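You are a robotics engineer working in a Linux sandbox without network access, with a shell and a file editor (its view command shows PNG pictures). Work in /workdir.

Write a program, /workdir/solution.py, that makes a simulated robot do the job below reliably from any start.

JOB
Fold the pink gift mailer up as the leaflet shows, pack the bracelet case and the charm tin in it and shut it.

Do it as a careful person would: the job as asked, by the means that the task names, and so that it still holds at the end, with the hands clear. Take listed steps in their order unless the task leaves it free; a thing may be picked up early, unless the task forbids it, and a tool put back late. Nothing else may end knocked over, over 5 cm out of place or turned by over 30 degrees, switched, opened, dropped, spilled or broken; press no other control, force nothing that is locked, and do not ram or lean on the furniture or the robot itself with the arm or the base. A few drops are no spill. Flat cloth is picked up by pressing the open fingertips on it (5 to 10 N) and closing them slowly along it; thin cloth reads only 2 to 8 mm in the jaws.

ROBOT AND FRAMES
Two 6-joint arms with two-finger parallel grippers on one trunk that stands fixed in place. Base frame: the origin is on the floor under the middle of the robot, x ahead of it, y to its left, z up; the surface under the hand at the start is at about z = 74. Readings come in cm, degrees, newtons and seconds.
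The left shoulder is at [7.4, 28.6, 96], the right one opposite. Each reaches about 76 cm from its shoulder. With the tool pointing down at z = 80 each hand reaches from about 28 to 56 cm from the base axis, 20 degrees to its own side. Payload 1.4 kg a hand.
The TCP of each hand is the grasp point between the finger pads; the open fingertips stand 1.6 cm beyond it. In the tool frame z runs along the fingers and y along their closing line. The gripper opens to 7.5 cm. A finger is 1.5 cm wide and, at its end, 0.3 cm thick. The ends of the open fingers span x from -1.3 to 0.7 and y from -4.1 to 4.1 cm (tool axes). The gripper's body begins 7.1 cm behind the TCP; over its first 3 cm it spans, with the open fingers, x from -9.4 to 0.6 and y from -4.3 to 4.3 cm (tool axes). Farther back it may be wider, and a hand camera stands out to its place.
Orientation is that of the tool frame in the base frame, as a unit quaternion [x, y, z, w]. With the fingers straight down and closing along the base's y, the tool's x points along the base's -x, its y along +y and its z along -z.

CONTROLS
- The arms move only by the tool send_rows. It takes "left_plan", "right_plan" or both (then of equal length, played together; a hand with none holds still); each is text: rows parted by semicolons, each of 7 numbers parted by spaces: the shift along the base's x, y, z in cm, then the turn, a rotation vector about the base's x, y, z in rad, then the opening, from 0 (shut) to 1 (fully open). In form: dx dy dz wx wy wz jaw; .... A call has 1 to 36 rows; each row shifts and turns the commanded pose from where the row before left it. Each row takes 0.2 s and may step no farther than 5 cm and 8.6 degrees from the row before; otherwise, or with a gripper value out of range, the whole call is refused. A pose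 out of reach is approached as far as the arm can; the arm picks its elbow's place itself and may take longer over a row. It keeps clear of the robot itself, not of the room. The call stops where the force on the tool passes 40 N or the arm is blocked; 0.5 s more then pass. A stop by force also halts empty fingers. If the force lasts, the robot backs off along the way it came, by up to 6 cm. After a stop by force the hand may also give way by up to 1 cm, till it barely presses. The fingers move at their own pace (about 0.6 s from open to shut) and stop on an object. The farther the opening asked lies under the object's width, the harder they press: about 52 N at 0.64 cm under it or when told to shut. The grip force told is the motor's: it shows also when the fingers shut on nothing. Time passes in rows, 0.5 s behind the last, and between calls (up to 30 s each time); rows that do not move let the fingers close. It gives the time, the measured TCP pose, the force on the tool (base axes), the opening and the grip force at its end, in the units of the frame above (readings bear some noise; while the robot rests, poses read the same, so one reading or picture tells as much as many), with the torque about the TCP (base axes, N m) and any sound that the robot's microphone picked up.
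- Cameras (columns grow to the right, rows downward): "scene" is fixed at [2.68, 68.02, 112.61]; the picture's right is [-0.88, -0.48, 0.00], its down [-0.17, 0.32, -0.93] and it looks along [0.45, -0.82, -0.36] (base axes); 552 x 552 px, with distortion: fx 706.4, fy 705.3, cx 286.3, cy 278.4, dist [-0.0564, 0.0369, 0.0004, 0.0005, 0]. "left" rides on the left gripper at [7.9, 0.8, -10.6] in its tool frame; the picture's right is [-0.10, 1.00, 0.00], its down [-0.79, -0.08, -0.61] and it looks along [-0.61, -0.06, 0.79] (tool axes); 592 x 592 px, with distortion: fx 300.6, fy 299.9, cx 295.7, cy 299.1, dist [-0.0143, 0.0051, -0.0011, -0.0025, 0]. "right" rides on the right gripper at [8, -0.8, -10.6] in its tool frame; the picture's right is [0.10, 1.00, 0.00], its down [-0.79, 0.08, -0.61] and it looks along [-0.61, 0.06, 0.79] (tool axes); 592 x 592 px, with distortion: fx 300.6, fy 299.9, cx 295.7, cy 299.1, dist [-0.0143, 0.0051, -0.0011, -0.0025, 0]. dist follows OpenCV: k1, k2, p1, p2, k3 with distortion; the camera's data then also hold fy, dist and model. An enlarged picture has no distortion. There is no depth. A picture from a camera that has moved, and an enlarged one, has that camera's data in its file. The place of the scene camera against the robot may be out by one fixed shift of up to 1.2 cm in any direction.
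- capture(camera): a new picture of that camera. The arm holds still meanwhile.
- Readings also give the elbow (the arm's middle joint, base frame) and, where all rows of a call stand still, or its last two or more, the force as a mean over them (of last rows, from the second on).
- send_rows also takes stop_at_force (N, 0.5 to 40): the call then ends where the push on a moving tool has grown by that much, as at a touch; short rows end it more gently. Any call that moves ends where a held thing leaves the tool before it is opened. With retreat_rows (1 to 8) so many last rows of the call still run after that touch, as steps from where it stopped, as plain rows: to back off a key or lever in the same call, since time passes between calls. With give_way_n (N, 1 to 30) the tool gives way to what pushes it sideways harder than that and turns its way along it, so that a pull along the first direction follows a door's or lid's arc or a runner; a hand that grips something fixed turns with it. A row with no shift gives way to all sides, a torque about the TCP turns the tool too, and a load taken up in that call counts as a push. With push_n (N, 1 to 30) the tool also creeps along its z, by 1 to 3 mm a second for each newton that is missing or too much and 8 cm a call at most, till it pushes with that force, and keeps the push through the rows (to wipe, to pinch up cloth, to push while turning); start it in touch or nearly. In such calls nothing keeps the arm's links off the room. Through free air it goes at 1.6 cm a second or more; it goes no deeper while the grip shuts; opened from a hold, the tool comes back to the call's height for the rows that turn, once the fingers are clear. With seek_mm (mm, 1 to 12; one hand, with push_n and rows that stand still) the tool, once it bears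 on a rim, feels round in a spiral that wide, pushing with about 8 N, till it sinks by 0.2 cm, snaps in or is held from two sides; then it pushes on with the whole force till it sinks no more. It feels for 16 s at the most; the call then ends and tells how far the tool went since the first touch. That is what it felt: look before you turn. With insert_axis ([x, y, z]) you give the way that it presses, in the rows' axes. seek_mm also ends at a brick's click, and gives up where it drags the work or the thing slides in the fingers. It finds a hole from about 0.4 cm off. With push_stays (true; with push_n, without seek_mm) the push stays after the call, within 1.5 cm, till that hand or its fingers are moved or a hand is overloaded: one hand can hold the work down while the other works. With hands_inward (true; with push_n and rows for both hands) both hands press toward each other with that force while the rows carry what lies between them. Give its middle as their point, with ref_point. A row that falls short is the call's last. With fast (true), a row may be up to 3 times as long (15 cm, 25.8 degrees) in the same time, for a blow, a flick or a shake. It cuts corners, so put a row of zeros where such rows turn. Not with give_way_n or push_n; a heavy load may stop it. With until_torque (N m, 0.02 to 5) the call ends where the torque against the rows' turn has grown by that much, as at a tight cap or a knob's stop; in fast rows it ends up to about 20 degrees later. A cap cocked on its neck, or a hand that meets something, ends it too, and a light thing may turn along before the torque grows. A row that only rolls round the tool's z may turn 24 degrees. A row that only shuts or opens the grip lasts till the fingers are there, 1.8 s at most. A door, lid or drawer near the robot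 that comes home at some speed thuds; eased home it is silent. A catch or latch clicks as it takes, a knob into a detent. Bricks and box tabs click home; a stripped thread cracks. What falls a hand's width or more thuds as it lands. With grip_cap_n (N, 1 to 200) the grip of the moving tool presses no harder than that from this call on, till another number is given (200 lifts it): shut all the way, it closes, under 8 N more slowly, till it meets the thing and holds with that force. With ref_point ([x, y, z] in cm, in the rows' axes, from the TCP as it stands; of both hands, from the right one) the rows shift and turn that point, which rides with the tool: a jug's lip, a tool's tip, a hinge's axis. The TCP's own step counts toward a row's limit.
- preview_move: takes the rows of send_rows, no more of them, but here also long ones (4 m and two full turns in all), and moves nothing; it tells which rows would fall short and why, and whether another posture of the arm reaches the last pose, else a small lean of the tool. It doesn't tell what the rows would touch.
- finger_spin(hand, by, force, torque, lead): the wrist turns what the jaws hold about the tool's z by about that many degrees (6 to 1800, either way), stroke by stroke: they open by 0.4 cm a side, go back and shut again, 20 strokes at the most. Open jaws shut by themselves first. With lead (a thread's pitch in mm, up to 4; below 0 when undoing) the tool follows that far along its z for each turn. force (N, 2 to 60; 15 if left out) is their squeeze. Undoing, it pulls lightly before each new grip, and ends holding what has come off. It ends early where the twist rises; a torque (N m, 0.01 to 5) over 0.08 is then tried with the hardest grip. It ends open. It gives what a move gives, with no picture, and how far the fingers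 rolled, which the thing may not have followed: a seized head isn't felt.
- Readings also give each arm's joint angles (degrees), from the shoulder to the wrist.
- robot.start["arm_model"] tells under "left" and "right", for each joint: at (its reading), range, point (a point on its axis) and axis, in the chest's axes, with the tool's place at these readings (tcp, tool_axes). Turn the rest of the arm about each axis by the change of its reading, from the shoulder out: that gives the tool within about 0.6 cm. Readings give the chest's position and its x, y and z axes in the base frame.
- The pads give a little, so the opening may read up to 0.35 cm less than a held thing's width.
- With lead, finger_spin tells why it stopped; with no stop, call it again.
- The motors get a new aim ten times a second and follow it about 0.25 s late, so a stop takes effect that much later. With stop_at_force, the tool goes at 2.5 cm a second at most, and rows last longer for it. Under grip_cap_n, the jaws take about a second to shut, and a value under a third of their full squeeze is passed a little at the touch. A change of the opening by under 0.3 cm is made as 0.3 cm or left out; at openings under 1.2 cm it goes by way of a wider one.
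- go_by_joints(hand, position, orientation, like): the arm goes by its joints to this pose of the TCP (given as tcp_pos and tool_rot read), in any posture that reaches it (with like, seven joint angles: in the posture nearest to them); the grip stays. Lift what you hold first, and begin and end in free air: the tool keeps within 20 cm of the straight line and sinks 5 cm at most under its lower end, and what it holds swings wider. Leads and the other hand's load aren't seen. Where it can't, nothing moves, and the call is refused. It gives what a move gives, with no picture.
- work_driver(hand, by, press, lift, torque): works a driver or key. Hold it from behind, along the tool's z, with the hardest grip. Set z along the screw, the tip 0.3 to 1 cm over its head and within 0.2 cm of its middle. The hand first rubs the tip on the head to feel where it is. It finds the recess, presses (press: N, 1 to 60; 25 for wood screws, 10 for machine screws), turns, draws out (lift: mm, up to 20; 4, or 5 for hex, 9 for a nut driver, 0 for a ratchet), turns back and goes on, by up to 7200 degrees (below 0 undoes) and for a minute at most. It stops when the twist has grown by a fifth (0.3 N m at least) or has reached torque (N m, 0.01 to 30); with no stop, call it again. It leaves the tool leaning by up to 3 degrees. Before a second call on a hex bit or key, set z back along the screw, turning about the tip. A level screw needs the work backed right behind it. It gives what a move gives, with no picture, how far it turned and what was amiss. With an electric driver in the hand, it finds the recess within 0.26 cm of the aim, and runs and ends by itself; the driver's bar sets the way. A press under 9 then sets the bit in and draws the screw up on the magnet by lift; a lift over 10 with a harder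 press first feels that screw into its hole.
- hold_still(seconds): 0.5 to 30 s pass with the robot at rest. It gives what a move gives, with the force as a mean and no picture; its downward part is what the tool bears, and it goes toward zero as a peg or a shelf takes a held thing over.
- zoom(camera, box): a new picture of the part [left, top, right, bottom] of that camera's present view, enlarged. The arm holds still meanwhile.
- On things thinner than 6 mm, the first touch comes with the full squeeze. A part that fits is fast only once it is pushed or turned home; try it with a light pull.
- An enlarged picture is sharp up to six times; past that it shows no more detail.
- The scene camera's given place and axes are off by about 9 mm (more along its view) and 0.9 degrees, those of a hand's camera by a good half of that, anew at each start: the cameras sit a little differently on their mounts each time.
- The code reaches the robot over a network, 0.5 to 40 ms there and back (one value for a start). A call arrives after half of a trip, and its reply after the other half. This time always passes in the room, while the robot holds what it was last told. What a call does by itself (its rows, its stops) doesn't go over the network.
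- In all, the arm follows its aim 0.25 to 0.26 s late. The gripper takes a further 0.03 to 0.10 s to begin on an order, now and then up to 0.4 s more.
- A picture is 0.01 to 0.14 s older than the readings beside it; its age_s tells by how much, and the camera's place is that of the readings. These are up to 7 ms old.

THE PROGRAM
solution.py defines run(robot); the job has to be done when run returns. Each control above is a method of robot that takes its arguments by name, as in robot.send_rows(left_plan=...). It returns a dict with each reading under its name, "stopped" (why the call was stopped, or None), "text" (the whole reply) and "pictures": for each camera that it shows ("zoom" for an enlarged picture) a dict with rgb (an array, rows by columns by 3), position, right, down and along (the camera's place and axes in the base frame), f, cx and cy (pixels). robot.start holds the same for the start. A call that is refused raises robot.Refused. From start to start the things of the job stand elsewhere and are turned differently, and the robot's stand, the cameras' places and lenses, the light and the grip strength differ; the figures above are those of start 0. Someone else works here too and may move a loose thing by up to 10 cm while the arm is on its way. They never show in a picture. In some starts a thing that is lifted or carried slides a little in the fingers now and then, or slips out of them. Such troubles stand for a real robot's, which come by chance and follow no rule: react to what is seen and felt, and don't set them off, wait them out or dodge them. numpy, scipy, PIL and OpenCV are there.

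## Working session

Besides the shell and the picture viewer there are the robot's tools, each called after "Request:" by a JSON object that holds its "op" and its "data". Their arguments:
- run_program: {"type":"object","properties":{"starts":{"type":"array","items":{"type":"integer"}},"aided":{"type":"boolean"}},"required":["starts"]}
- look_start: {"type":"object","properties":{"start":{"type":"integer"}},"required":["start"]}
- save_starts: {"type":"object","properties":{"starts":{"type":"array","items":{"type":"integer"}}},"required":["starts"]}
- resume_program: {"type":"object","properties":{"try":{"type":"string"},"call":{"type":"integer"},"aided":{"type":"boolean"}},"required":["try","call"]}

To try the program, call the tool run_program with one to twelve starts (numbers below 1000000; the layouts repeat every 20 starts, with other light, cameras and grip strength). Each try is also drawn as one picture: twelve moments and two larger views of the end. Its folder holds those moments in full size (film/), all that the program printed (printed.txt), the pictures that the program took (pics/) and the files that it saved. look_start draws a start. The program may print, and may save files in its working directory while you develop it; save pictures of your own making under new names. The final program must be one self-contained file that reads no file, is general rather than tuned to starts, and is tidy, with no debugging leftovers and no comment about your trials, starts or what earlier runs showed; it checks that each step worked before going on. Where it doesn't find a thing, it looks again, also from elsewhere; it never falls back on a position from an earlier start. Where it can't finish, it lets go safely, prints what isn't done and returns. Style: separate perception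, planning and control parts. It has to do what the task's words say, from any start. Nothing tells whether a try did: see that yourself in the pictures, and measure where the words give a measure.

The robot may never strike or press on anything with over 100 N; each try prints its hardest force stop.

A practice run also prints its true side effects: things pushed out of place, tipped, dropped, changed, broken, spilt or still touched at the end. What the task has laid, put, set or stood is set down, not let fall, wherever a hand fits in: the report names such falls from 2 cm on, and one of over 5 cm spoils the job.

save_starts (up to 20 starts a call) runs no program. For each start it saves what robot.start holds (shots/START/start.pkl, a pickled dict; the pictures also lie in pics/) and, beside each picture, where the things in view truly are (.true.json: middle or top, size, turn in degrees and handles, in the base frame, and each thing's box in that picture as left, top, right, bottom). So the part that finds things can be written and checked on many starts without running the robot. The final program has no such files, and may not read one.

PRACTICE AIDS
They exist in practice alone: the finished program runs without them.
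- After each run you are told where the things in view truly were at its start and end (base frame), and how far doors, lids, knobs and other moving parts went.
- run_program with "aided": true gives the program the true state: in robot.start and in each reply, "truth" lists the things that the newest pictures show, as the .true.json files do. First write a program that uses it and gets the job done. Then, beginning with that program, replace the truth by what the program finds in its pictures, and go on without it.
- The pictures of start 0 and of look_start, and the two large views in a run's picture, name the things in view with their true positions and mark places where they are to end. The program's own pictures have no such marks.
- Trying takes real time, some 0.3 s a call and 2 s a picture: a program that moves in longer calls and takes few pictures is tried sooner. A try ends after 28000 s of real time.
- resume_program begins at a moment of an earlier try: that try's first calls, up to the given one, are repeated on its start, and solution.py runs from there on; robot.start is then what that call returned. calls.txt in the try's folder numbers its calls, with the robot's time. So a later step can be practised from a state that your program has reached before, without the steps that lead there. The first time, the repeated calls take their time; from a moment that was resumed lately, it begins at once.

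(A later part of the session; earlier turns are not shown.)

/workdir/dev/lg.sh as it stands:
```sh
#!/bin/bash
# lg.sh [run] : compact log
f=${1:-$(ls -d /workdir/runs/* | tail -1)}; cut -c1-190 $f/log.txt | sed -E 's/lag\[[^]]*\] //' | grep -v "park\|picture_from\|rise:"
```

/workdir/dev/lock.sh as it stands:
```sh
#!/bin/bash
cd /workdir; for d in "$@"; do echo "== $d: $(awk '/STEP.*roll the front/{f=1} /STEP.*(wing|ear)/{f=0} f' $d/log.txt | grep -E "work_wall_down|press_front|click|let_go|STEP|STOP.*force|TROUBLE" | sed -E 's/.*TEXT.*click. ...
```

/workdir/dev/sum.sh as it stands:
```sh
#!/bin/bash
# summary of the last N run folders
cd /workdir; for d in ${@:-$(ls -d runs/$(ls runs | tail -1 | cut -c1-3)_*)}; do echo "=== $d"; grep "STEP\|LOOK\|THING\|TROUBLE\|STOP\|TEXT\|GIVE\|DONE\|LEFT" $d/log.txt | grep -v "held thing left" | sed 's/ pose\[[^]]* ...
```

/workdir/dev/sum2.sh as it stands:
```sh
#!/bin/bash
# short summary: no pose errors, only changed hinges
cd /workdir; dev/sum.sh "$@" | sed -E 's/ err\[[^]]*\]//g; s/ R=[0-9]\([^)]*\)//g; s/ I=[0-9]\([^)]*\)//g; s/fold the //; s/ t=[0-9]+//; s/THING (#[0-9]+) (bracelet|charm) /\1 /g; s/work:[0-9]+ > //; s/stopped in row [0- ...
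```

Request:
{"op": "run_program", "data": {"starts": [151,152,153,154,155,156,157,159], "aided": true}}

```text
start 151: the program ran to its end; ended at 1880 s after 1087 calls; force stops 0; side effects: none; picture: runs/085_start151/film.png
truly, at the start (base frame, cm): pink gift mailer middle [32.3, -1.7, 74.1], turned 168.0 degrees; bracelet case middle [36.0, -46.5, 74.9], turned 1.0 degrees; pink gift mailer inside top [32.3, -1.9, 74.3], turned 168.0 degrees; charm tin middle [25.7, 30.0, 74.8], turned -16.0 degrees; pink gift mailer front wall middle [34.4, 8.6, 74.1], turned to -0.0 degrees (shut 90.0, open 0.0); pink gift mailer wall top middle [35.1, 11.7, 74.1], turned to -0.0 degrees (shut 90.0, open 0.0); pink gift mailer inner wall middle [35.7, 14.8, 74.1], turned to -0.0 degrees (shut 90.0, open 0.0); pink gift mailer right front ear middle [23.1, 10.7, 74.1], turned to -0.0 degrees (shut 90.0, open 0.0); pink gift mailer lid middle [28.1, -21.8, 74.1], turned to 0.0 degrees (shut 90.0, open 0.0); pink gift mailer left lid wing middle [38.2, -24.3, 74.1], turned to 0.0 degrees (shut 90.0, open 0.0); pink gift mailer left front ear middle [45.7, 6.0, 74.1], turned to -0.0 degrees (shut 90.0, open 0.0); pink gift mailer right side middle [21.0, 0.6, 74.1], turned to -0.0 degrees (shut 90.0, open 0.0); pink gift mailer lid flap middle [26.2, -31.2, 74.1], turned to 0.0 degrees (shut 90.0, open 0.0); pink gift mailer back wall middle [30.2, -12.0, 74.1], turned to -0.0 degrees (shut 90.0, open 0.0); pink gift mailer left side middle [43.6, -4.1, 74.1], turned to -0.0 degrees (shut 90.0, open 0.0); pink gift mailer left back ear middle [41.5, -14.1, 74.1], turned to 0.0 degrees (shut 90.0, open 0.0)
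truly, at the end (base frame, cm): pink gift mailer middle [39.7, 8.0, 74.1], turned 180.0 degrees; pink gift mailer wall top middle [39.7, 15.3, 79.8], turned to 93.1 degrees (shut 90.0, open 0.0); pink gift mailer front wall middle [39.7, 15.7, 77.0], turned to 89.6 degrees (shut 90.0, open 0.0); pink gift mailer inner wall middle [39.7, 15.0, 77.0], turned to 87.2 degrees (shut 90.0, open 0.0); pink gift mailer lid flap middle [39.7, 14.5, 77.3], turned to 85.8 degrees (shut 90.0, open 0.0); pink gift mailer left front ear middle [45.4, 15.3, 77.0], turned to 89.6 degrees (shut 90.0, open 0.0); pink gift mailer right side middle [31.0, 8.0, 77.0], turned to 89.6 degrees (shut 90.0, open 0.0); pink gift mailer right lid wing middle [31.8, 7.6, 77.6], turned to 97.6 degrees (shut 90.0, open 0.0); mailer leaflet middle [59.9, -24.0, 87.3], turned -98.0 degrees; pink gift mailer lid middle [39.7, 7.3, 79.7], turned to 92.9 degrees (shut 90.0, open 0.0); folding leaflet middle [60.1, 24.0, 87.3], turned 90.0 degrees; pink gift mailer left lid wing middle [47.5, 7.6, 77.6], turned to 98.6 degrees (shut 90.0, open 0.0); pink gift mailer left side middle [48.3, 8.0, 77.0], turned to 89.6 degrees (shut 90.0, open 0.0); pink gift mailer right back ear middle [33.9, 0.7, 77.0], turned to 90.0 degrees (shut 90.0, open 0.0); pink gift mailer back wall middle [39.7, 0.2, 77.0], turned to 87.9 degrees (shut 90.0, open 0.0); pink gift mailer left back ear middle [45.4, 0.7, 77.0], turned to 90.0 degrees (shut 90.0, open 0.0)
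truly, parts that move: pink gift mailer front wall turns from 90 (shut) to 0 (open) degrees: -0 at the start, -0.2 to 90.5 on the way, 89.6 at the end; pink gift mailer wall top turns from 90 (shut) to 0 (open) degrees: -0 at the start, -0 to 93.2 on the way, 93.1 at the end; pink gift mailer inner wall turns from 90 (shut) to 0 (open) degrees: -0 at the start, -1.1 to 125.1 on the way, 87.2 at the end; pink gift mailer right front ear turns from 90 (shut) to 0 (open) degrees: -0 at the start, -5.1 to 165.6 on the way, 89.6 at the end; pink gift mailer lid turns from 90 (shut) to 0 (open) degrees: 0 at the start, -0.5 to 92.9 on the way, 92.9 at the end; pink gift mailer left lid wing turns from 90 (shut) to 0 (open) degrees: 0 at the start, 0 to 165.6 on the way, 98.6 at the end; pink gift mailer left front ear turns from 90 (shut) to 0 (open) degrees: -0 at the start, -15.4 to 150.4 on the way, 89.6 at the end; pink gift mailer right side turns from 90 (shut) to 0 (open) degrees: -0 at the start, -0 to 137.2 on the way, 89.6 at the end

start 152: the program ran to its end; ended at 1479 s after 811 calls; force stops 0; side effects: none; picture: runs/085_start152/film.png
truly, at the start (base frame, cm): pink gift mailer middle [45.3, 4.5, 74.1], turned 160.0 degrees; bracelet case middle [61.5, -47.0, 74.9], turned 59.0 degrees; pink gift mailer inside top [45.2, 4.3, 74.3], turned 160.0 degrees; charm tin middle [42.8, 44.7, 74.8], turned 98.0 degrees; pink gift mailer lid flap middle [35.2, -23.8, 74.1], turned to 0.0 degrees (shut 90.0, open 0.0); pink gift mailer left lid wing middle [48.1, -18.6, 74.1], turned to 0.0 degrees (shut 90.0, open 0.0); pink gift mailer lid middle [38.4, -14.8, 74.1], turned to -0.0 degrees (shut 90.0, open 0.0); pink gift mailer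 right front ear middle [37.9, 18.0, 74.1], turned to -0.0 degrees (shut 90.0, open 0.0); pink gift mailer inner wall middle [50.9, 20.4, 74.1], turned to -0.0 degrees (shut 90.0, open 0.0); pink gift mailer right lid wing middle [28.5, -11.7, 74.1], turned to 0.0 degrees (shut 90.0, open 0.0)
truly, at the end (base frame, cm): pink gift mailer middle [42.0, 7.0, 74.1], turned 180.0 degrees; pink gift mailer inside top [42.0, 6.8, 74.3], turned 180.0 degrees; pink gift mailer wall top middle [42.0, 14.3, 79.8], turned to 91.5 degrees (shut 90.0, open 0.0); pink gift mailer front wall middle [42.0, 14.7, 77.0], turned to 89.5 degrees (shut 90.0, open 0.0); pink gift mailer inner wall middle [42.0, 14.0, 77.0], turned to 88.7 degrees (shut 90.0, open 0.0); pink gift mailer lid flap middle [42.0, 13.6, 77.3], turned to 86.2 degrees (shut 90.0, open 0.0); pink gift mailer left front ear middle [47.8, 14.3, 77.0], turned to 89.6 degrees (shut 90.0, open 0.0); pink gift mailer right side middle [33.3, 7.0, 77.0], turned to 89.4 degrees (shut 90.0, open 0.0); pink gift mailer right lid wing middle [34.0, 6.6, 77.6], turned to 94.2 degrees (shut 90.0, open 0.0); pink gift mailer lid middle [42.0, 6.3, 79.8], turned to 92.7 degrees (shut 90.0, open 0.0); pink gift mailer left lid wing middle [50.0, 6.6, 77.6], turned to 95.4 degrees (shut 90.0, open 0.0); pink gift mailer left side middle [50.7, 7.0, 77.0], turned to 89.4 degrees (shut 90.0, open 0.0); pink gift mailer right back ear middle [36.2, -0.3, 77.0], turned to 89.5 degrees (shut 90.0, open 0.0); pink gift mailer back wall middle [42.0, -0.8, 77.0], turned to 87.8 degrees (shut 90.0, open 0.0); pink gift mailer left back ear middle [47.7, -0.4, 77.0], turned to 89.5 degrees (shut 90.0, open 0.0)
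truly, parts that move: pink gift mailer lid flap turns from 90 (shut) to 0 (open) degrees: 0 at the start, 0 to 119.8 on the way, 86.2 at the end; pink gift mailer left lid wing turns from 90 (shut) to 0 (open) degrees: 0 at the start, 0 to 160.9 on the way, 95.4 at the end; pink gift mailer lid turns from 90 (shut) to 0 (open) degrees: -0 at the start, -0.7 to 92.7 on the way, 92.7 at the end; pink gift mailer right front ear turns from 90 (shut) to 0 (open) degrees: -0 at the start, -3.8 to 166.4 on the way, 89.6 at the end; pink gift mailer inner wall turns from 90 (shut) to 0 (open) degrees: -0 at the start, -0.5 to 127.8 on the way, 88.7 at the end; pink gift mailer right lid wing turns from 90 (shut) to 0 (open) degrees: 0 at the start, 0 to 158.9 on the way, 94.2 at the end; pink gift mailer wall top turns from 90 (shut) to 0 (open) degrees: -0 at the start, -0 to 91.7 on the way, 91.5 at the end; pink gift mailer right side turns from 90 (shut) to 0 (open) degrees: -0 at the start, -0 to 136.5 on the way, 89.4 at the end

start 153: the program ran to its end; ended at 1637 s after 961 calls; force stops 0; side effects: none; picture: runs/085_start153/film.png
truly, at the start (base frame, cm): pink gift mailer middle [36.3, -1.9, 74.1], turned -170.0 degrees; bracelet case middle [45.0, -59.0, 74.9], turned -133.0 degrees; pink gift mailer inside top [36.3, -2.1, 74.3], turned -170.0 degrees; charm tin middle [22.8, 24.7, 74.8], turned 17.0 degrees; folding leaflet middle [60.1, 24.0, 87.3], turned 90.0 degrees; pink gift mailer lid flap middle [41.7, -31.5, 74.1], turned to 0.0 degrees (shut 90.0, open 0.0); pink gift mailer inner wall middle [33.3, 14.7, 74.1], turned to -0.0 degrees (shut 90.0, open 0.0); pink gift mailer wall top middle [33.9, 11.6, 74.1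], turned to -0.0 degrees (shut 90.0, open 0.0); pink gift mailer right lid wing middle [29.8, -24.3, 74.1], turned to 0.0 degrees (shut 90.0, open 0.0); pink gift mailer left front ear middle [45.8, 10.3, 74.1], turned to -0.0 degrees (shut 90.0, open 0.0); pink gift mailer front wall middle [34.4, 8.5, 74.1], turned to -0.0 degrees (shut 90.0, open 0.0); pink gift mailer lid middle [40.0, -22.1, 74.1], turned to 0.0 degrees (shut 90.0, open 0.0)
truly, at the end (base frame, cm): pink gift mailer middle [40.1, 7.2, 74.1], turned -175.0 degrees; pink gift mailer inside top [40.2, 7.1, 74.3], turned -175.0 degrees; pink gift mailer wall top middle [39.5, 14.6, 79.8], turned to 90.6 degrees (shut 90.0, open 0.0); pink gift mailer right front ear middle [33.8, 14.1, 77.0], turned to 89.6 degrees (shut 90.0, open 0.0); pink gift mailer front wall middle [39.5, 14.9, 77.0], turned to 89.5 degrees (shut 90.0, open 0.0); pink gift mailer inner wall middle [39.6, 14.2, 77.0], turned to 89.6 degrees (shut 90.0, open 0.0); pink gift mailer lid flap middle [39.6, 13.8, 77.7], turned to 87.6 degrees (shut 90.0, open 0.0); pink gift mailer left front ear middle [45.3, 15.0, 77.0], turned to 89.6 degrees (shut 90.0, open 0.0); pink gift mailer right lid wing middle [32.3, 6.3, 77.8], turned to 97.2 degrees (shut 90.0, open 0.0); pink gift mailer right side middle [31.5, 6.5, 77.0], turned to 89.3 degrees (shut 90.0, open 0.0); pink gift mailer lid middle [40.2, 6.5, 80.0], turned to 91.2 degrees (shut 90.0, open 0.0); folding leaflet middle [60.1, 24.0, 87.3], turned 90.0 degrees; pink gift mailer left lid wing middle [48.1, 7.6, 77.8], turned to 95.4 degrees (shut 90.0, open 0.0); pink gift mailer left side middle [48.8, 8.0, 77.0], turned to 89.3 degrees (shut 90.0, open 0.0); mailer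 leaflet middle [64.9, -21.5, 87.3], turned -86.0 degrees; pink gift mailer right back ear middle [35.0, -0.5, 77.0], turned to 89.5 degrees (shut 90.0, open 0.0)
truly, parts that move: pink gift mailer lid flap turns from 90 (shut) to 0 (open) degrees: 0 at the start, 0 to 115.4 on the way, 87.6 at the end; pink gift mailer inner wall turns from 90 (shut) to 0 (open) degrees: -0 at the start, -0.8 to 121.3 on the way, 89.6 at the end; pink gift mailer wall top turns from 90 (shut) to 0 (open) degrees: -0 at the start, -0 to 90.8 on the way, 90.6 at the end; pink gift mailer right lid wing turns from 90 (shut) to 0 (open) degrees: 0 at the start, 0 to 164.1 on the way, 97.2 at the end; pink gift mailer left front ear turns from 90 (shut) to 0 (open) degrees: -0 at the start, -10.2 to 146.8 on the way, 89.6 at the end; pink gift mailer front wall turns from 90 (shut) to 0 (open) degrees: -0 at the start, -0.2 to 90.5 on the way, 89.5 at the end; pink gift mailer lid turns from 90 (shut) to 0 (open) degrees: 0 at the start, -0.7 to 91.3 on the way, 91.2 at the end; pink gift mailer back wall turns from 90 (shut) to 0 (open) degrees: -0 at the start, -2 to 90.5 on the way, 87.7 at the end

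start 154: the program ran to its end; ended at 1589 s after 922 calls; force stops 0; side effects: none; picture: runs/085_start154/film.png
truly, at the start (base frame, cm): pink gift mailer middle [38.2, 3.9, 74.1], turned 177.0 degrees; bracelet case middle [41.8, -40.7, 74.9], turned 24.0 degrees; pink gift mailer inside top [38.2, 3.7, 74.3], turned 177.0 degrees; charm tin middle [38.3, 33.7, 74.8], turned -66.0 degrees; pink gift mailer right front ear middle [27.1, 14.6, 74.1], turned to -0.0 degrees (shut 90.0, open 0.0); pink gift mailer front wall middle [38.6, 14.4, 74.1], turned to -0.0 degrees (shut 90.0, open 0.0); pink gift mailer wall top middle [38.8, 17.6, 74.1], turned to -0.0 degrees (shut 90.0, open 0.0); pink gift mailer right side middle [26.7, 4.4, 74.1], turned to -0.0 degrees (shut 90.0, open 0.0); pink gift mailer inner wall middle [38.9, 20.7, 74.1], turned to -0.0 degrees (shut 90.0, open 0.0); pink gift mailer lid flap middle [36.8, -26.2, 74.1], turned to 0.0 degrees (shut 90.0, open 0.0); pink gift mailer left front ear middle [50.1, 13.6, 74.1], turned to -0.0 degrees (shut 90.0, open 0.0); pink gift mailer right back ear middle [26.2, -5.9, 74.1], turned to 0.0 degrees (shut 90.0, open 0.0); pink gift mailer back wall middle [37.7, -6.6, 74.1], turned to -0.0 degrees (shut 90.0, open 0.0); pink gift mailer left side middle [49.7, 3.3, 74.1], turned to -0.0 degrees (shut 90.0, open 0.0); pink gift mailer right lid wing middle [26.8, -16.5, 74.1], turned to 0.0 degrees (shut 90.0, open 0.0); pink gift mailer left back ear middle [49.2, -6.9, 74.1], turned to 0.0 degrees (shut 90.0, open 0.0)
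truly, at the end (base frame, cm): pink gift mailer middle [41.6, 6.8, 74.1], turned 179.0 degrees; pink gift mailer inside top [41.6, 6.6, 74.3], turned 179.0 degrees; pink gift mailer right front ear middle [36.0, 14.3, 77.0], turned to 89.6 degrees (shut 90.0, open 0.0); pink gift mailer wall top middle [41.8, 14.2, 79.8], turned to 92.7 degrees (shut 90.0, open 0.0); pink gift mailer front wall middle [41.8, 14.5, 77.0], turned to 89.6 degrees (shut 90.0, open 0.0); pink gift mailer inner wall middle [41.8, 13.8, 77.0], turned to 87.7 degrees (shut 90.0, open 0.0); pink gift mailer lid flap middle [41.8, 13.4, 77.3], turned to 85.7 degrees (shut 90.0, open 0.0); pink gift mailer left front ear middle [47.5, 14.0, 77.0], turned to 89.6 degrees (shut 90.0, open 0.0); pink gift mailer right side middle [33.0, 7.0, 77.0], turned to 89.5 degrees (shut 90.0, open 0.0); pink gift mailer right lid wing middle [33.6, 6.6, 77.6], turned to 94.5 degrees (shut 90.0, open 0.0); pink gift mailer lid middle [41.6, 6.1, 79.7], turned to 92.9 degrees (shut 90.0, open 0.0); folding leaflet middle [65.1, 39.0, 87.3], turned 90.0 degrees; pink gift mailer left lid wing middle [49.7, 6.2, 77.6], turned to 93.3 degrees (shut 90.0, open 0.0); pink gift mailer left side middle [50.3, 6.6, 77.0], turned to 89.5 degrees (shut 90.0, open 0.0); pink gift mailer right back ear middle [35.7, -0.4, 77.0], turned to 89.5 degrees (shut 90.0, open 0.0); pink gift mailer back wall middle [41.5, -1.0, 77.0], turned to 87.8 degrees (shut 90.0, open 0.0)
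truly, parts that move: pink gift mailer right front ear turns from 90 (shut) to 0 (open) degrees: -0 at the start, -4.4 to 163 on the way, 89.6 at the end; pink gift mailer front wall turns from 90 (shut) to 0 (open) degrees: -0 at the start, -0.2 to 90.5 on the way, 89.6 at the end; pink gift mailer wall top turns from 90 (shut) to 0 (open) degrees: -0 at the start, -0 to 92.7 on the way, 92.7 at the end; pink gift mailer right side turns from 90 (shut) to 0 (open) degrees: -0 at the start, -0 to 136.9 on the way, 89.5 at the end; pink gift mailer inner wall turns from 90 (shut) to 0 (open) degrees: -0 at the start, -0.3 to 120.8 on the way, 87.7 at the end; pink gift mailer lid flap turns from 90 (shut) to 0 (open) degrees: 0 at the start, 0 to 112.9 on the way, 85.7 at the end; pink gift mailer left front ear turns from 90 (shut) to 0 (open) degrees: -0 at the start, -8.5 to 150.6 on the way, 89.6 at the end; pink gift mailer right back ear turns from 90 (shut) to 0 (open) degrees: 0 at the start, -4.4 to 162.7 on the way, 89.5 at the end

start 155: the program ran to its end; ended at 1553 s after 879 calls; force stops 0; side effects: none; picture: runs/085_start155/film.png
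truly, at the start (base frame, cm): pink gift mailer middle [42.7, 2.5, 74.1], turned 169.0 degrees; bracelet case middle [48.2, -43.5, 74.9], turned -16.0 degrees; pink gift mailer inside top [42.7, 2.4, 74.3], turned 169.0 degrees; charm tin middle [41.7, 36.6, 74.8], turned -91.0 degrees; pink gift mailer right front ear middle [33.4, 14.8, 74.1], turned to -0.0 degrees (shut 90.0, open 0.0); pink gift mailer right side middle [31.4, 4.8, 74.1], turned to -0.0 degrees (shut 90.0, open 0.0); pink gift mailer front wall middle [44.8, 12.9, 74.1], turned to -0.0 degrees (shut 90.0, open 0.0); pink gift mailer wall top middle [45.4, 16.0, 74.1], turned to -0.0 degrees (shut 90.0, open 0.0); pink gift mailer inner wall middle [46.0, 19.1, 74.1], turned to -0.0 degrees (shut 90.0, open 0.0); pink gift mailer right back ear middle [29.4, -5.3, 74.1], turned to 0.0 degrees (shut 90.0, open 0.0); pink gift mailer back wall middle [40.7, -7.8, 74.1], turned to -0.0 degrees (shut 90.0, open 0.0); pink gift mailer lid flap middle [36.9, -27.0, 74.1], turned to 0.0 degrees (shut 90.0, open 0.0); pink gift mailer left front ear middle [56.0, 10.4, 74.1], turned to -0.0 degrees (shut 90.0, open 0.0); pink gift mailer left side middle [54.0, 0.3, 74.1], turned to -0.0 degrees (shut 90.0, open 0.0); pink gift mailer right lid wing middle [28.5, -15.9, 74.1], turned to 0.0 degrees (shut 90.0, open 0.0); pink gift mailer left back ear middle [52.0, -9.8, 74.1], turned to 0.0 degrees (shut 90.0, open 0.0)
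truly, at the end (base frame, cm): pink gift mailer middle [38.2, 6.7, 74.1], turned 180.0 degrees; pink gift mailer wall top middle [38.2, 14.0, 79.8], turned to 92.4 degrees (shut 90.0, open 0.0); pink gift mailer front wall middle [38.2, 14.4, 77.0], turned to 89.6 degrees (shut 90.0, open 0.0); pink gift mailer inner wall middle [38.2, 13.7, 77.0], turned to 87.9 degrees (shut 90.0, open 0.0); pink gift mailer lid flap middle [38.2, 13.2, 77.2], turned to 85.8 degrees (shut 90.0, open 0.0); pink gift mailer left front ear middle [44.0, 14.0, 77.0], turned to 89.6 degrees (shut 90.0, open 0.0); pink gift mailer right side middle [29.5, 6.7, 77.0], turned to 89.5 degrees (shut 90.0, open 0.0); pink gift mailer right lid wing middle [30.1, 6.3, 77.6], turned to 94.0 degrees (shut 90.0, open 0.0); pink gift mailer lid middle [38.2, 6.0, 79.7], turned to 93.0 degrees (shut 90.0, open 0.0); pink gift mailer left lid wing middle [46.2, 6.2, 77.6], turned to 94.3 degrees (shut 90.0, open 0.0); pink gift mailer left side middle [46.9, 6.6, 77.0], turned to 89.5 degrees (shut 90.0, open 0.0); pink gift mailer right back ear middle [32.4, -0.6, 77.0], turned to 89.5 degrees (shut 90.0, open 0.0); pink gift mailer back wall middle [38.1, -1.1, 77.0], turned to 87.9 degrees (shut 90.0, open 0.0); pink gift mailer left back ear middle [43.9, -0.7, 77.0], turned to 89.5 degrees (shut 90.0, open 0.0); folding leaflet middle [70.1, 34.0, 87.3], turned 90.0 degrees
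truly, parts that move: pink gift mailer right front ear turns from 90 (shut) to 0 (open) degrees: -0 at the start, -5.4 to 159.6 on the way, 89.6 at the end; pink gift mailer right side turns from 90 (shut) to 0 (open) degrees: -0 at the start, -0 to 137.4 on the way, 89.5 at the end; pink gift mailer front wall turns from 90 (shut) to 0 (open) degrees: -0 at the start, -0.2 to 90.6 on the way, 89.6 at the end; pink gift mailer wall top turns from 90 (shut) to 0 (open) degrees: -0 at the start, -0 to 92.6 on the way, 92.4 at the end; pink gift mailer inner wall turns from 90 (shut) to 0 (open) degrees: -0 at the start, -0.4 to 121.7 on the way, 87.9 at the end; pink gift mailer right back ear turns from 90 (shut) to 0 (open) degrees: 0 at the start, -5.4 to 166.6 on the way, 89.5 at the end; pink gift mailer back wall turns from 90 (shut) to 0 (open) degrees: -0 at the start, -1.5 to 90.5 on the way, 87.9 at the end; pink gift mailer lid flap turns from 90 (shut) to 0 (open) degrees: 0 at the start, 0 to 119.3 on the way, 85.8 at the end

start 156: the program ran to its end; ended at 1550 s after 883 calls; force stops 0; side effects: none; picture: runs/085_start156/film.png
truly, at the start (base frame, cm): pink gift mailer middle [39.7, 8.4, 74.1], turned -173.0 degrees; bracelet case middle [46.2, -36.7, 74.9], turned -113.0 degrees; pink gift mailer inside top [39.7, 8.3, 74.3], turned -173.0 degrees; charm tin middle [35.6, 41.0, 74.8], turned -71.0 degrees; pink gift mailer right lid wing middle [31.7, -13.5, 74.1], turned to 0.0 degrees (shut 90.0, open 0.0); pink gift mailer right back ear middle [29.4, -3.1, 74.1], turned to 0.0 degrees (shut 90.0, open 0.0); pink gift mailer lid middle [42.0, -12.0, 74.1], turned to 0.0 degrees (shut 90.0, open 0.0); pink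 gift mailer back wall middle [40.9, -2.0, 74.1], turned to -0.0 degrees (shut 90.0, open 0.0); pink gift mailer lid flap middle [43.1, -21.4, 74.1], turned to 0.0 degrees (shut 90.0, open 0.0); pink gift mailer right front ear middle [27.1, 17.3, 74.1], turned to -0.0 degrees (shut 90.0, open 0.0); pink gift mailer right side middle [28.2, 7.1, 74.1], turned to -0.0 degrees (shut 90.0, open 0.0); pink gift mailer front wall middle [38.5, 18.9, 74.1], turned to -0.0 degrees (shut 90.0, open 0.0); pink gift mailer wall top middle [38.1, 22.1, 74.1], turned to -0.0 degrees (shut 90.0, open 0.0); pink gift mailer left lid wing middle [52.3, -11.1, 74.1], turned to 0.0 degrees (shut 90.0, open 0.0); pink gift mailer inner wall middle [37.7, 25.2, 74.1], turned to -0.0 degrees (shut 90.0, open 0.0); pink gift mailer left back ear middle [52.3, -0.4, 74.1], turned to 0.0 degrees (shut 90.0, open 0.0)
truly, at the end (base frame, cm): pink gift mailer middle [39.2, 6.5, 74.1], turned 180.0 degrees; pink gift mailer wall top middle [39.2, 13.9, 79.8], turned to 90.5 degrees (shut 90.0, open 0.0); pink gift mailer front wall middle [39.2, 14.2, 77.0], turned to 89.5 degrees (shut 90.0, open 0.0); pink gift mailer inner wall middle [39.2, 13.5, 77.0], turned to 89.6 degrees (shut 90.0, open 0.0); pink gift mailer lid flap middle [39.2, 13.1, 77.5], turned to 87.0 degrees (shut 90.0, open 0.0); pink gift mailer right side middle [30.5, 6.5, 77.0], turned to 89.3 degrees (shut 90.0, open 0.0); pink gift mailer right lid wing middle [31.2, 6.2, 77.7], turned to 94.1 degrees (shut 90.0, open 0.0); pink gift mailer lid middle [39.2, 5.8, 79.9], turned to 91.9 degrees (shut 90.0, open 0.0); folding leaflet middle [65.1, 34.0, 87.3], turned 90.0 degrees; pink gift mailer left lid wing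 middle [47.2, 6.1, 77.7], turned to 94.8 degrees (shut 90.0, open 0.0); pink gift mailer left side middle [47.9, 6.5, 77.0], turned to 89.3 degrees (shut 90.0, open 0.0); pink gift mailer right back ear middle [33.5, -0.8, 77.0], turned to 89.5 degrees (shut 90.0, open 0.0); pink gift mailer back wall middle [39.2, -1.3, 77.0], turned to 87.8 degrees (shut 90.0, open 0.0); pink gift mailer left back ear middle [45.0, -0.8, 77.0], turned to 89.5 degrees (shut 90.0, open 0.0)
truly, parts that move: pink gift mailer right lid wing turns from 90 (shut) to 0 (open) degrees: 0 at the start, 0 to 158.9 on the way, 94.1 at the end; pink gift mailer right back ear turns from 90 (shut) to 0 (open) degrees: 0 at the start, -15 to 166.3 on the way, 89.5 at the end; pink gift mailer lid turns from 90 (shut) to 0 (open) degrees: 0 at the start, -0.6 to 91.9 on the way, 91.9 at the end; pink gift mailer back wall turns from 90 (shut) to 0 (open) degrees: -0 at the start, -1.1 to 90.5 on the way, 87.8 at the end; pink gift mailer lid flap turns from 90 (shut) to 0 (open) degrees: 0 at the start, 0 to 116 on the way, 87 at the end; pink gift mailer right front ear turns from 90 (shut) to 0 (open) degrees: -0 at the start, -15 to 159.6 on the way, 89.6 at the end; pink gift mailer right side turns from 90 (shut) to 0 (open) degrees: -0 at the start, -0.1 to 142 on the way, 89.3 at the end; pink gift mailer front wall turns from 90 (shut) to 0 (open) degrees: -0 at the start, -0.2 to 90.5 on the way, 89.5 at the end

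start 157: the program ran to its end; ended at 1604 s after 906 calls; force stops 0; side effects: none; picture: runs/085_start157/film.png
truly, at the start (base frame, cm): pink gift mailer middle [33.8, 0.1, 74.1], turned 151.0 degrees; bracelet case middle [38.8, -32.7, 74.9], turned -11.0 degrees; pink gift mailer inside top [33.7, 0.0, 74.3], turned 151.0 degrees; charm tin middle [46.5, 37.7, 74.8], turned -3.0 degrees; pink gift mailer back wall middle [28.6, -9.1, 74.1], turned to -0.0 degrees (shut 90.0, open 0.0); pink gift mailer left back ear middle [38.8, -14.5, 74.1], turned to 0.0 degrees (shut 90.0, open 0.0); pink gift mailer lid middle [23.7, -17.8, 74.1], turned to -0.0 degrees (shut 90.0, open 0.0); pink gift mailer left lid wing middle [32.6, -23.1, 74.1], turned to 0.0 degrees (shut 90.0, open 0.0); pink gift mailer left side middle [43.8, -5.5, 74.1], turned to -0.0 degrees (shut 90.0, open 0.0); pink gift mailer right back ear middle [18.8, -3.2, 74.1], turned to 0.0 degrees (shut 90.0, open 0.0); pink gift mailer right lid wing middle [14.5, -13.0, 74.1], turned to 0.0 degrees (shut 90.0, open 0.0); pink gift mailer right front ear middle [28.8, 14.7, 74.1], turned to -0.0 degrees (shut 90.0, open 0.0); pink gift mailer lid flap middle [19.1, -26.1, 74.1], turned to 0.0 degrees (shut 90.0, open 0.0); pink gift mailer right side middle [23.8, 5.8, 74.1], turned to -0.0 degrees (shut 90.0, open 0.0); pink gift mailer front wall middle [39.0, 9.3, 74.1], turned to -0.0 degrees (shut 90.0, open 0.0); pink gift mailer wall top middle [40.5, 12.1, 74.1], turned to -0.0 degrees (shut 90.0, open 0.0)
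truly, at the end (base frame, cm): pink gift mailer middle [40.6, 7.3, 74.1], turned 179.0 degrees; pink gift mailer inside top [40.6, 7.1, 74.3], turned 179.0 degrees; pink gift mailer wall top middle [40.6, 14.7, 79.8], turned to 90.7 degrees (shut 90.0, open 0.0); pink gift mailer front wall middle [40.6, 15.0, 77.0], turned to 89.5 degrees (shut 90.0, open 0.0); pink gift mailer lid flap middle [40.6, 13.9, 77.7], turned to 87.7 degrees (shut 90.0, open 0.0); pink gift mailer inner wall middle [40.6, 14.3, 77.0], turned to 89.5 degrees (shut 90.0, open 0.0); pink gift mailer left front ear middle [46.4, 14.6, 77.0], turned to 89.6 degrees (shut 90.0, open 0.0); pink gift mailer right lid wing middle [32.5, 7.0, 77.8], turned to 94.4 degrees (shut 90.0, open 0.0); pink gift mailer right side middle [31.9, 7.4, 77.0], turned to 89.3 degrees (shut 90.0, open 0.0); pink gift mailer lid middle [40.6, 6.6, 80.0], turned to 91.1 degrees (shut 90.0, open 0.0); folding leaflet middle [65.1, 29.0, 87.3], turned 90.0 degrees; pink gift mailer left lid wing middle [48.6, 6.9, 77.8], turned to 92.9 degrees (shut 90.0, open 0.0); pink gift mailer left side middle [49.2, 7.2, 77.0], turned to 89.3 degrees (shut 90.0, open 0.0); pink gift mailer right back ear middle [34.7, 0.0, 77.0], turned to 89.5 degrees (shut 90.0, open 0.0); pink gift mailer back wall middle [40.5, -0.5, 77.0], turned to 87.7 degrees (shut 90.0, open 0.0); mailer leaflet middle [67.4, -19.8, 87.3], turned -85.0 degrees
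truly, parts that move: pink gift mailer back wall turns from 90 (shut) to 0 (open) degrees: -0 at the start, -1.4 to 90.5 on the way, 87.7 at the end; pink gift mailer left back ear turns from 90 (shut) to 0 (open) degrees: 0 at the start, -6 to 168.6 on the way, 89.5 at the end; pink gift mailer lid turns from 90 (shut) to 0 (open) degrees: -0 at the start, -0.7 to 91.2 on the way, 91.1 at the end; pink gift mailer left lid wing turns from 90 (shut) to 0 (open) degrees: 0 at the start, -0.2 to 159.8 on the way, 92.9 at the end; pink gift mailer left side turns from 90 (shut) to 0 (open) degrees: -0 at the start, -0 to 137.7 on the way, 89.3 at the end; pink gift mailer right back ear turns from 90 (shut) to 0 (open) degrees: 0 at the start, -2.6 to 167.3 on the way, 89.5 at the end; pink gift mailer right lid wing turns from 90 (shut) to 0 (open) degrees: 0 at the start, 0 to 159 on the way, 94.4 at the end; pink gift mailer right front ear turns from 90 (shut) to 0 (open) degrees: -0 at the start, -2.6 to 163.6 on the way, 89.6 at the end

start 159: the program ran to its end; ended at 1486 s after 836 calls; force stops 0; side effects: none; picture: runs/085_start159/film.png
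truly, at the start (base frame, cm): pink gift mailer middle [47.6, 19.2, 74.1], turned -166.0 degrees; bracelet case middle [48.6, -23.4, 74.9], turned -150.0 degrees; pink gift mailer inside top [47.6, 19.1, 74.3], turned -166.0 degrees; charm tin middle [52.7, 47.3, 74.8], turned 142.0 degrees; pink gift mailer right front ear middle [33.9, 26.4, 74.1], turned to -0.0 degrees (shut 90.0, open 0.0); pink gift mailer right side middle [36.4, 16.4, 74.1], turned to -0.0 degrees (shut 90.0, open 0.0); pink gift mailer front wall middle [45.0, 29.4, 74.1], turned to -0.0 degrees (shut 90.0, open 0.0); pink gift mailer wall top middle [44.3, 32.5, 74.1], turned to -0.0 degrees (shut 90.0, open 0.0); pink gift mailer inner wall middle [43.5, 35.6, 74.1], turned to -0.0 degrees (shut 90.0, open 0.0); pink gift mailer right back ear middle [38.9, 6.5, 74.1], turned to 0.0 degrees (shut 90.0, open 0.0); pink gift mailer back wall middle [50.1, 9.0, 74.1], turned to -0.0 degrees (shut 90.0, open 0.0); pink gift mailer left front ear middle [56.3, 32.0, 74.1], turned to -0.0 degrees (shut 90.0, open 0.0); pink gift mailer left side middle [58.8, 22.0, 74.1], turned to -0.0 degrees (shut 90.0, open 0.0); pink gift mailer right lid wing middle [42.5, -3.5, 74.1], turned to 0.0 degrees (shut 90.0, open 0.0); pink gift mailer left back ear middle [61.2, 12.0, 74.1], turned to 0.0 degrees (shut 90.0, open 0.0); pink gift mailer lid middle [52.5, -0.7, 74.1], turned to 0.0 degrees (shut 90.0, open 0.0)
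truly, at the end (base frame, cm): pink gift mailer middle [40.2, 6.3, 74.1], turned -179.0 degrees; pink gift mailer inside top [40.2, 6.1, 74.3], turned -179.0 degrees; pink gift mailer wall top middle [40.1, 13.6, 79.9], turned to 90.3 degrees (shut 90.0, open 0.0); pink gift mailer front wall middle [40.1, 13.9, 77.0], turned to 89.5 degrees (shut 90.0, open 0.0); pink gift mailer inner wall middle [40.1, 13.3, 77.0], turned to 90.0 degrees (shut 90.0, open 0.0); pink gift mailer lid flap middle [40.1, 12.8, 77.7], turned to 87.6 degrees (shut 90.0, open 0.0); pink gift mailer right lid wing middle [32.2, 5.8, 77.8], turned to 96.0 degrees (shut 90.0, open 0.0); pink gift mailer right side middle [31.5, 6.1, 77.0], turned to 89.2 degrees (shut 90.0, open 0.0); pink gift mailer lid middle [40.2, 5.5, 80.0], turned to 91.2 degrees (shut 90.0, open 0.0); pink gift mailer left lid wing middle [48.2, 6.0, 77.8], turned to 94.6 degrees (shut 90.0, open 0.0); pink gift mailer right back ear middle [34.6, -1.2, 77.0], turned to 89.5 degrees (shut 90.0, open 0.0); pink gift mailer left side middle [48.9, 6.4, 77.0], turned to 89.2 degrees (shut 90.0, open 0.0); pink gift mailer back wall middle [40.3, -1.5, 77.0], turned to 87.7 degrees (shut 90.0, open 0.0); pink gift mailer left back ear middle [46.1, -1.0, 77.0], turned to 89.5 degrees (shut 90.0, open 0.0)
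truly, parts that move: pink gift mailer right front ear turns from 90 (shut) to 0 (open) degrees: -0 at the start, -8.6 to 158.4 on the way, 89.6 at the end; pink gift mailer right side turns from 90 (shut) to 0 (open) degrees: -0 at the start, -0.1 to 138.9 on the way, 89.2 at the end; pink gift mailer front wall turns from 90 (shut) to 0 (open) degrees: -0 at the start, -0.2 to 90.6 on the way, 89.5 at the end; pink gift mailer wall top turns from 90 (shut) to 0 (open) degrees: -0 at the start, -0 to 90.5 on the way, 90.3 at the end; pink gift mailer inner wall turns from 90 (shut) to 0 (open) degrees: -0 at the start, -0.2 to 122 on the way, 90 at the end; pink gift mailer right back ear turns from 90 (shut) to 0 (open) degrees: 0 at the start, -8.5 to 167.2 on the way, 89.5 at the end; pink gift mailer back wall turns from 90 (shut) to 0 (open) degrees: -0 at the start, -1 to 90.5 on the way, 87.7 at the end; pink gift mailer left front ear turns from 90 (shut) to 0 (open) degrees: -0 at the start, -6.5 to 149.7 on the way, 89.6 at the end
```

```bash
cd /workdir; dev/lock.sh runs/085*; W=260 dev/sum2.sh | sed -E 's/ [RI]=[0-9]+\([^)]*\)//g' | grep -E "==|TROUBLE|STOP|GIVE|FAILED|NOT SEEN|SHOWS False" | grep -v "held thing"
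```

```text
== runs/085_start151: STEP w59 w60 w62 w63 w66 CLICK w80 w81 p86 p89 
== runs/085_start152: STEP w58 w60 w61 w68 w70 w73 CLICK w82 w83 w84 w82 p86 p88 p90 
== runs/085_start153: STEP w61 w62 w65 w66 w70 CLICK w83 w85 w84 p87 p89 
== runs/085_start154: STEP w62 w63 w66 w68 CLICK w80 w81 w80 p84 p87 p90 
== runs/085_start155: STEP w60 w65 w72 CLICK w81 w82 w80 p84 p85 p86 p89 
== runs/085_start156: STEP w63 w65 w70 CLICK w83 w84 w83 p88 p90 
== runs/085_start157: STEP w63 w65 w72 w80 CLICK w81 w79 p84 p87 p89 
== runs/085_start159: STEP w63 w65 w66 w70 CLICK w84 w84 w83 p86 p88 
=== runs/085_start151
=== runs/085_start152
#0 find the blank [40. 0. 0.] |#23 case [60.4 -46.4] 0 |#23 tin NOT SEEN
#663 pack the bracelet case [39.4 6.7 1. ] |#666 case [44.7 -43.7] 1 |#669 case [45.1 -43.6] 1 |#689 FAILED Fl=68(+3.3?) fW=96(+2.7) |#694 Fl=68(+3.0?) fW=96(+3.5?) |#696 case [42.4 6.5] 1
#739 shut the lid [39.3 6.7 -0.5] |#755 FAILED B=0 L=-1 Fl=69(+4.0) |#759 B=12 L=-1 Fl=68 |#792 SHOWS True B=88 L=92 Fl=88 fW=96 nW=94
=== runs/085_start153
=== runs/085_start154
=== runs/085_start155
#0 find the blank [40. 0. 0.] |#23 case NOT SEEN |#23 tin [42.4 36.1] -89
#681 pack the bracelet case [40.1 6.5 -0.6] |#716 fBE=90 nBE=94(+4.6) |#735 case NOT SEEN |#753 case [48.6 -43.7] -0 |#755 case [48.6 -43.8] -0 |#758 case [48.5 -43.8] 0 |#778 |#780 case [40.9 5.8] 0
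=== runs/085_start156
=== runs/085_start157
=== runs/085_start159
```

```bash
cd /workdir; W=200 dev/sum2.sh runs/085_start151 | sed -E 's/ [RI]=[0-9]+\([^)]*\)//g' | cut -c1-170; dev/lg.sh runs/085_start155 | awk '/STEP #681/,/#735/' | cut -c1-150 | tail -22
```

```text
=== runs/085_start151

#0 find the blank [40. 0. 0.] |#25 case [35.7 -46.5] 0 |#25 tin [25.6 30.1] 16
#25 lay out the blank [32. -1.9 -11.8] |#48 tin [25.5 29.9] 16 |#67 tin [25.6 34.7] 17 |#100
#124 lift the inner wall [29.5 7.1 -2.4] |#144 I=-1
#144 lift the inner wall [29.5 6.9 -3.4] |#166
#166 lift the inner wall [29.5 7. -3.4] |#187
#187 far side [29.5 6.9 -3.6] |#211 fS=14(+4.7) |#240 fS=84(+2.2) fFE=-4(+3.8) fBE=-4(+3.7)
#240 near side [28.1 6.4 0.3] |#281 fFE=-4(+3.8) fBE=-4(+3.7) |#305 fFE=-4(+3.7) fBE=-4(+3.6) nS=14 |#336 fFE=-4(+3.5) fBE=-4(+3.7) nS=81
#336 near front ear [37.9 10.2 -5.5] |#338 tin [25.8 34.8] 17 |#355 tin [25.8 37.7] 16 |#386 fFE=-4(+3.3) fBE=-4(+3.6) |#406 fFE=-4(+3.2) fBE=-4(+3.6) nS=82 nFE=89
#406 near back ear [37.5 12.1 -1.6] |#436 fFE=-4(+2.9) fBE=-4(+3.4) nFE=89 |#456 fFE=-4(+2.9) fBE=-4(+3.2) nS=82 nFE=89(+4.1) nBE=91
#456 far front ear [36.3 11.9 0.9] |#490 fBE=-4(+3.0) nFE=89(-4.4) nBE=90(+5.6) |#510 fS=84 fFE=87 fBE=-3(+3.0) nFE=89(-3.4) nBE=90(+4.1)
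#510 far back ear [31.2 6.1 -1. ] |#530 fS=84 fFE=87 fBE=96
#530 roll the front wall and lock its tabs [31.1 5.2 -0.8] |#565 fFE=87 fBE=95(+2.3) nFE=88 nBE=90 |#596 fFE=87(+3.4) fBE=95 nFE=88 nBE=90(+2.7) | TEXT 628 heard: click, 
#659 near back ear [38.7 9.5 -1. ] |#691 fBE=95 nBE=90(+2.9) |#712 nBE=96
#712 far wing [36.2 9.1 0.2] |#748 fBE=94 nBE=95(+3.3) |#773 fW=15 |#802 fW=99
#802 near wing [28.8 6.3 -3.9] |#837 fBE=94(+2.1) nBE=95(+2.0) |#861 nW=15(-3.1) |#890 nW=98
#890 flap [37.5 6.6 1.3] |#912 Fl=15(-12.1)
#912 flap [37.4 6.8 2.3] |#933 Fl=20(+3.3) |#963 Fl=66(+3.9)
#963 pack the bracelet case [39.1 7.8 -0.8] |#965 case [35.7 -46.6] -1 |#968 case [35.8 -46.5] -0 |#989 Fl=66(+3.6?) |#991 case [42.4 7.4] 1
#991 pack the charm tin [39.2 7.9 -1.4] |#994 tin [26. 37.8] 16 |#997 tin [26.1 37.7] 16 |#1016 Fl=66(+3.5) |#1018 tin [35.3 7.8] 69
#1018 shut the lid [39.1 8. -1.7] |#1034 B=0(+13.5?) L=-0(-2.7?) Fl=66 |#1068 SHOWS True B=88 L=92 Fl=87 fW=99 nW=98
#1068 press the lid home [39.8 7.9 -0.9] |#1086 SHOWS True B=88 L=93 Fl=86 fW=99 nW=98 |DONE #1086 t=1876 |LEFT None
  #690 slide_mailer:141  l[5.2 3.6 0.5] F[-1. 0. 2.] | 
  #691 slide_mailer:141  l[5.2 3.6 0.3] F[-3. 1. 5.] | 
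  #692 slide_mailer:141  l[5.2 3.6 0.2] F[-2. 0. 10.] | 
  #693 slide_mailer:141  l[5.2 3.6 0.2] F[3. -2. 10.] | 
  #694 come_over:121  r[3.7 -24.4 9.1] F[-6. -1. -0.] | 
  #695 slide_mailer:139  r[3.7 -24.1 2.4] F[1. -0. 2.] | 
  #696 slide_mailer:140  r[4.1 -24. 1.8] F[-5. -2. 2.] | 
  #697 slide_mailer:141  r[4. -24.1 1.5] F[2. 0. 1.] | 
  #698 slide_mailer:141  r[4.1 -24.1 1.4] F[-0. -0. 2.] | 
  #699 slide_mailer:141  r[4. -24. 1.1] F[-0. 0. 2.] | 
  #700 slide_mailer:141  r[4. -24.1 0.8] F[-0. -0. 2.] | 
  #701 slide_mailer:141  r[4. -24.1 0.5] F[-0. -0. 3.] | 
  #702 slide_mailer:141  r[4.1 -24.1 0.4] F[-6. -2. 8.] | 
  #703 slide_mailer:141  r[4.1 -24.1 0.3] F[-6. -2. 13.] | 
  #704 slide_mailer:141  r[4. -24.2 0.3] F[-2. 1. 11.] | 
  #705 slide_mailer:144  l[4.1 3.3 0.2] F[7. -0. 8.] r[3.1 -24.5 0.2] lag[0.3 -0.2 -0.3] F[7. 3. 11.] box 39.3 6.8 74.2 y0 t0 | 
  #706 slide_mailer:144  l[3.4 3.1 0.1] F[8. 0. 13.] r[2.7 -24.6 0.1] lag[0.5 -0.1 -0.3] F[7. 2. 11.] box 38.8 6.7 74.1 y0 t0 | 
  #707 slide_mailer:144  l[2.6 2.9 0.1] F[7. 0. 12.] r[1.8 -24.7 0.2] lag[0.3 -0. -0.2] F[7. 2. 10.] box 38.1 6.5 74.1 y-1 t0 | 
  #708 slide_mailer:147  l[2.4 2.7 1.1] F[0. -1. -4.] r[1.4 -24.6 1.1] lag[-0.1 0.1 -0.2] F[1. -0. -2.] box 37.8 6.4 74.2 y-1 t0 | 
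  #709 slide_mailer:147  l[2.5 2.6 4.1] F[1. -0. -4.] r[1.6 -24.7 4.1] lag[0.1 0. -0.2] F[0. 1. -3.] | 
LOOK #716 left ok pose[38.   5.9 -0.6] err[ 0.2 -0.5  0.4] R=89(-2.9) I=91(+3.0) fBE=90(+1.9) nBE=94(+4.6)
THING #735 bracelet case NOT SEEN
```

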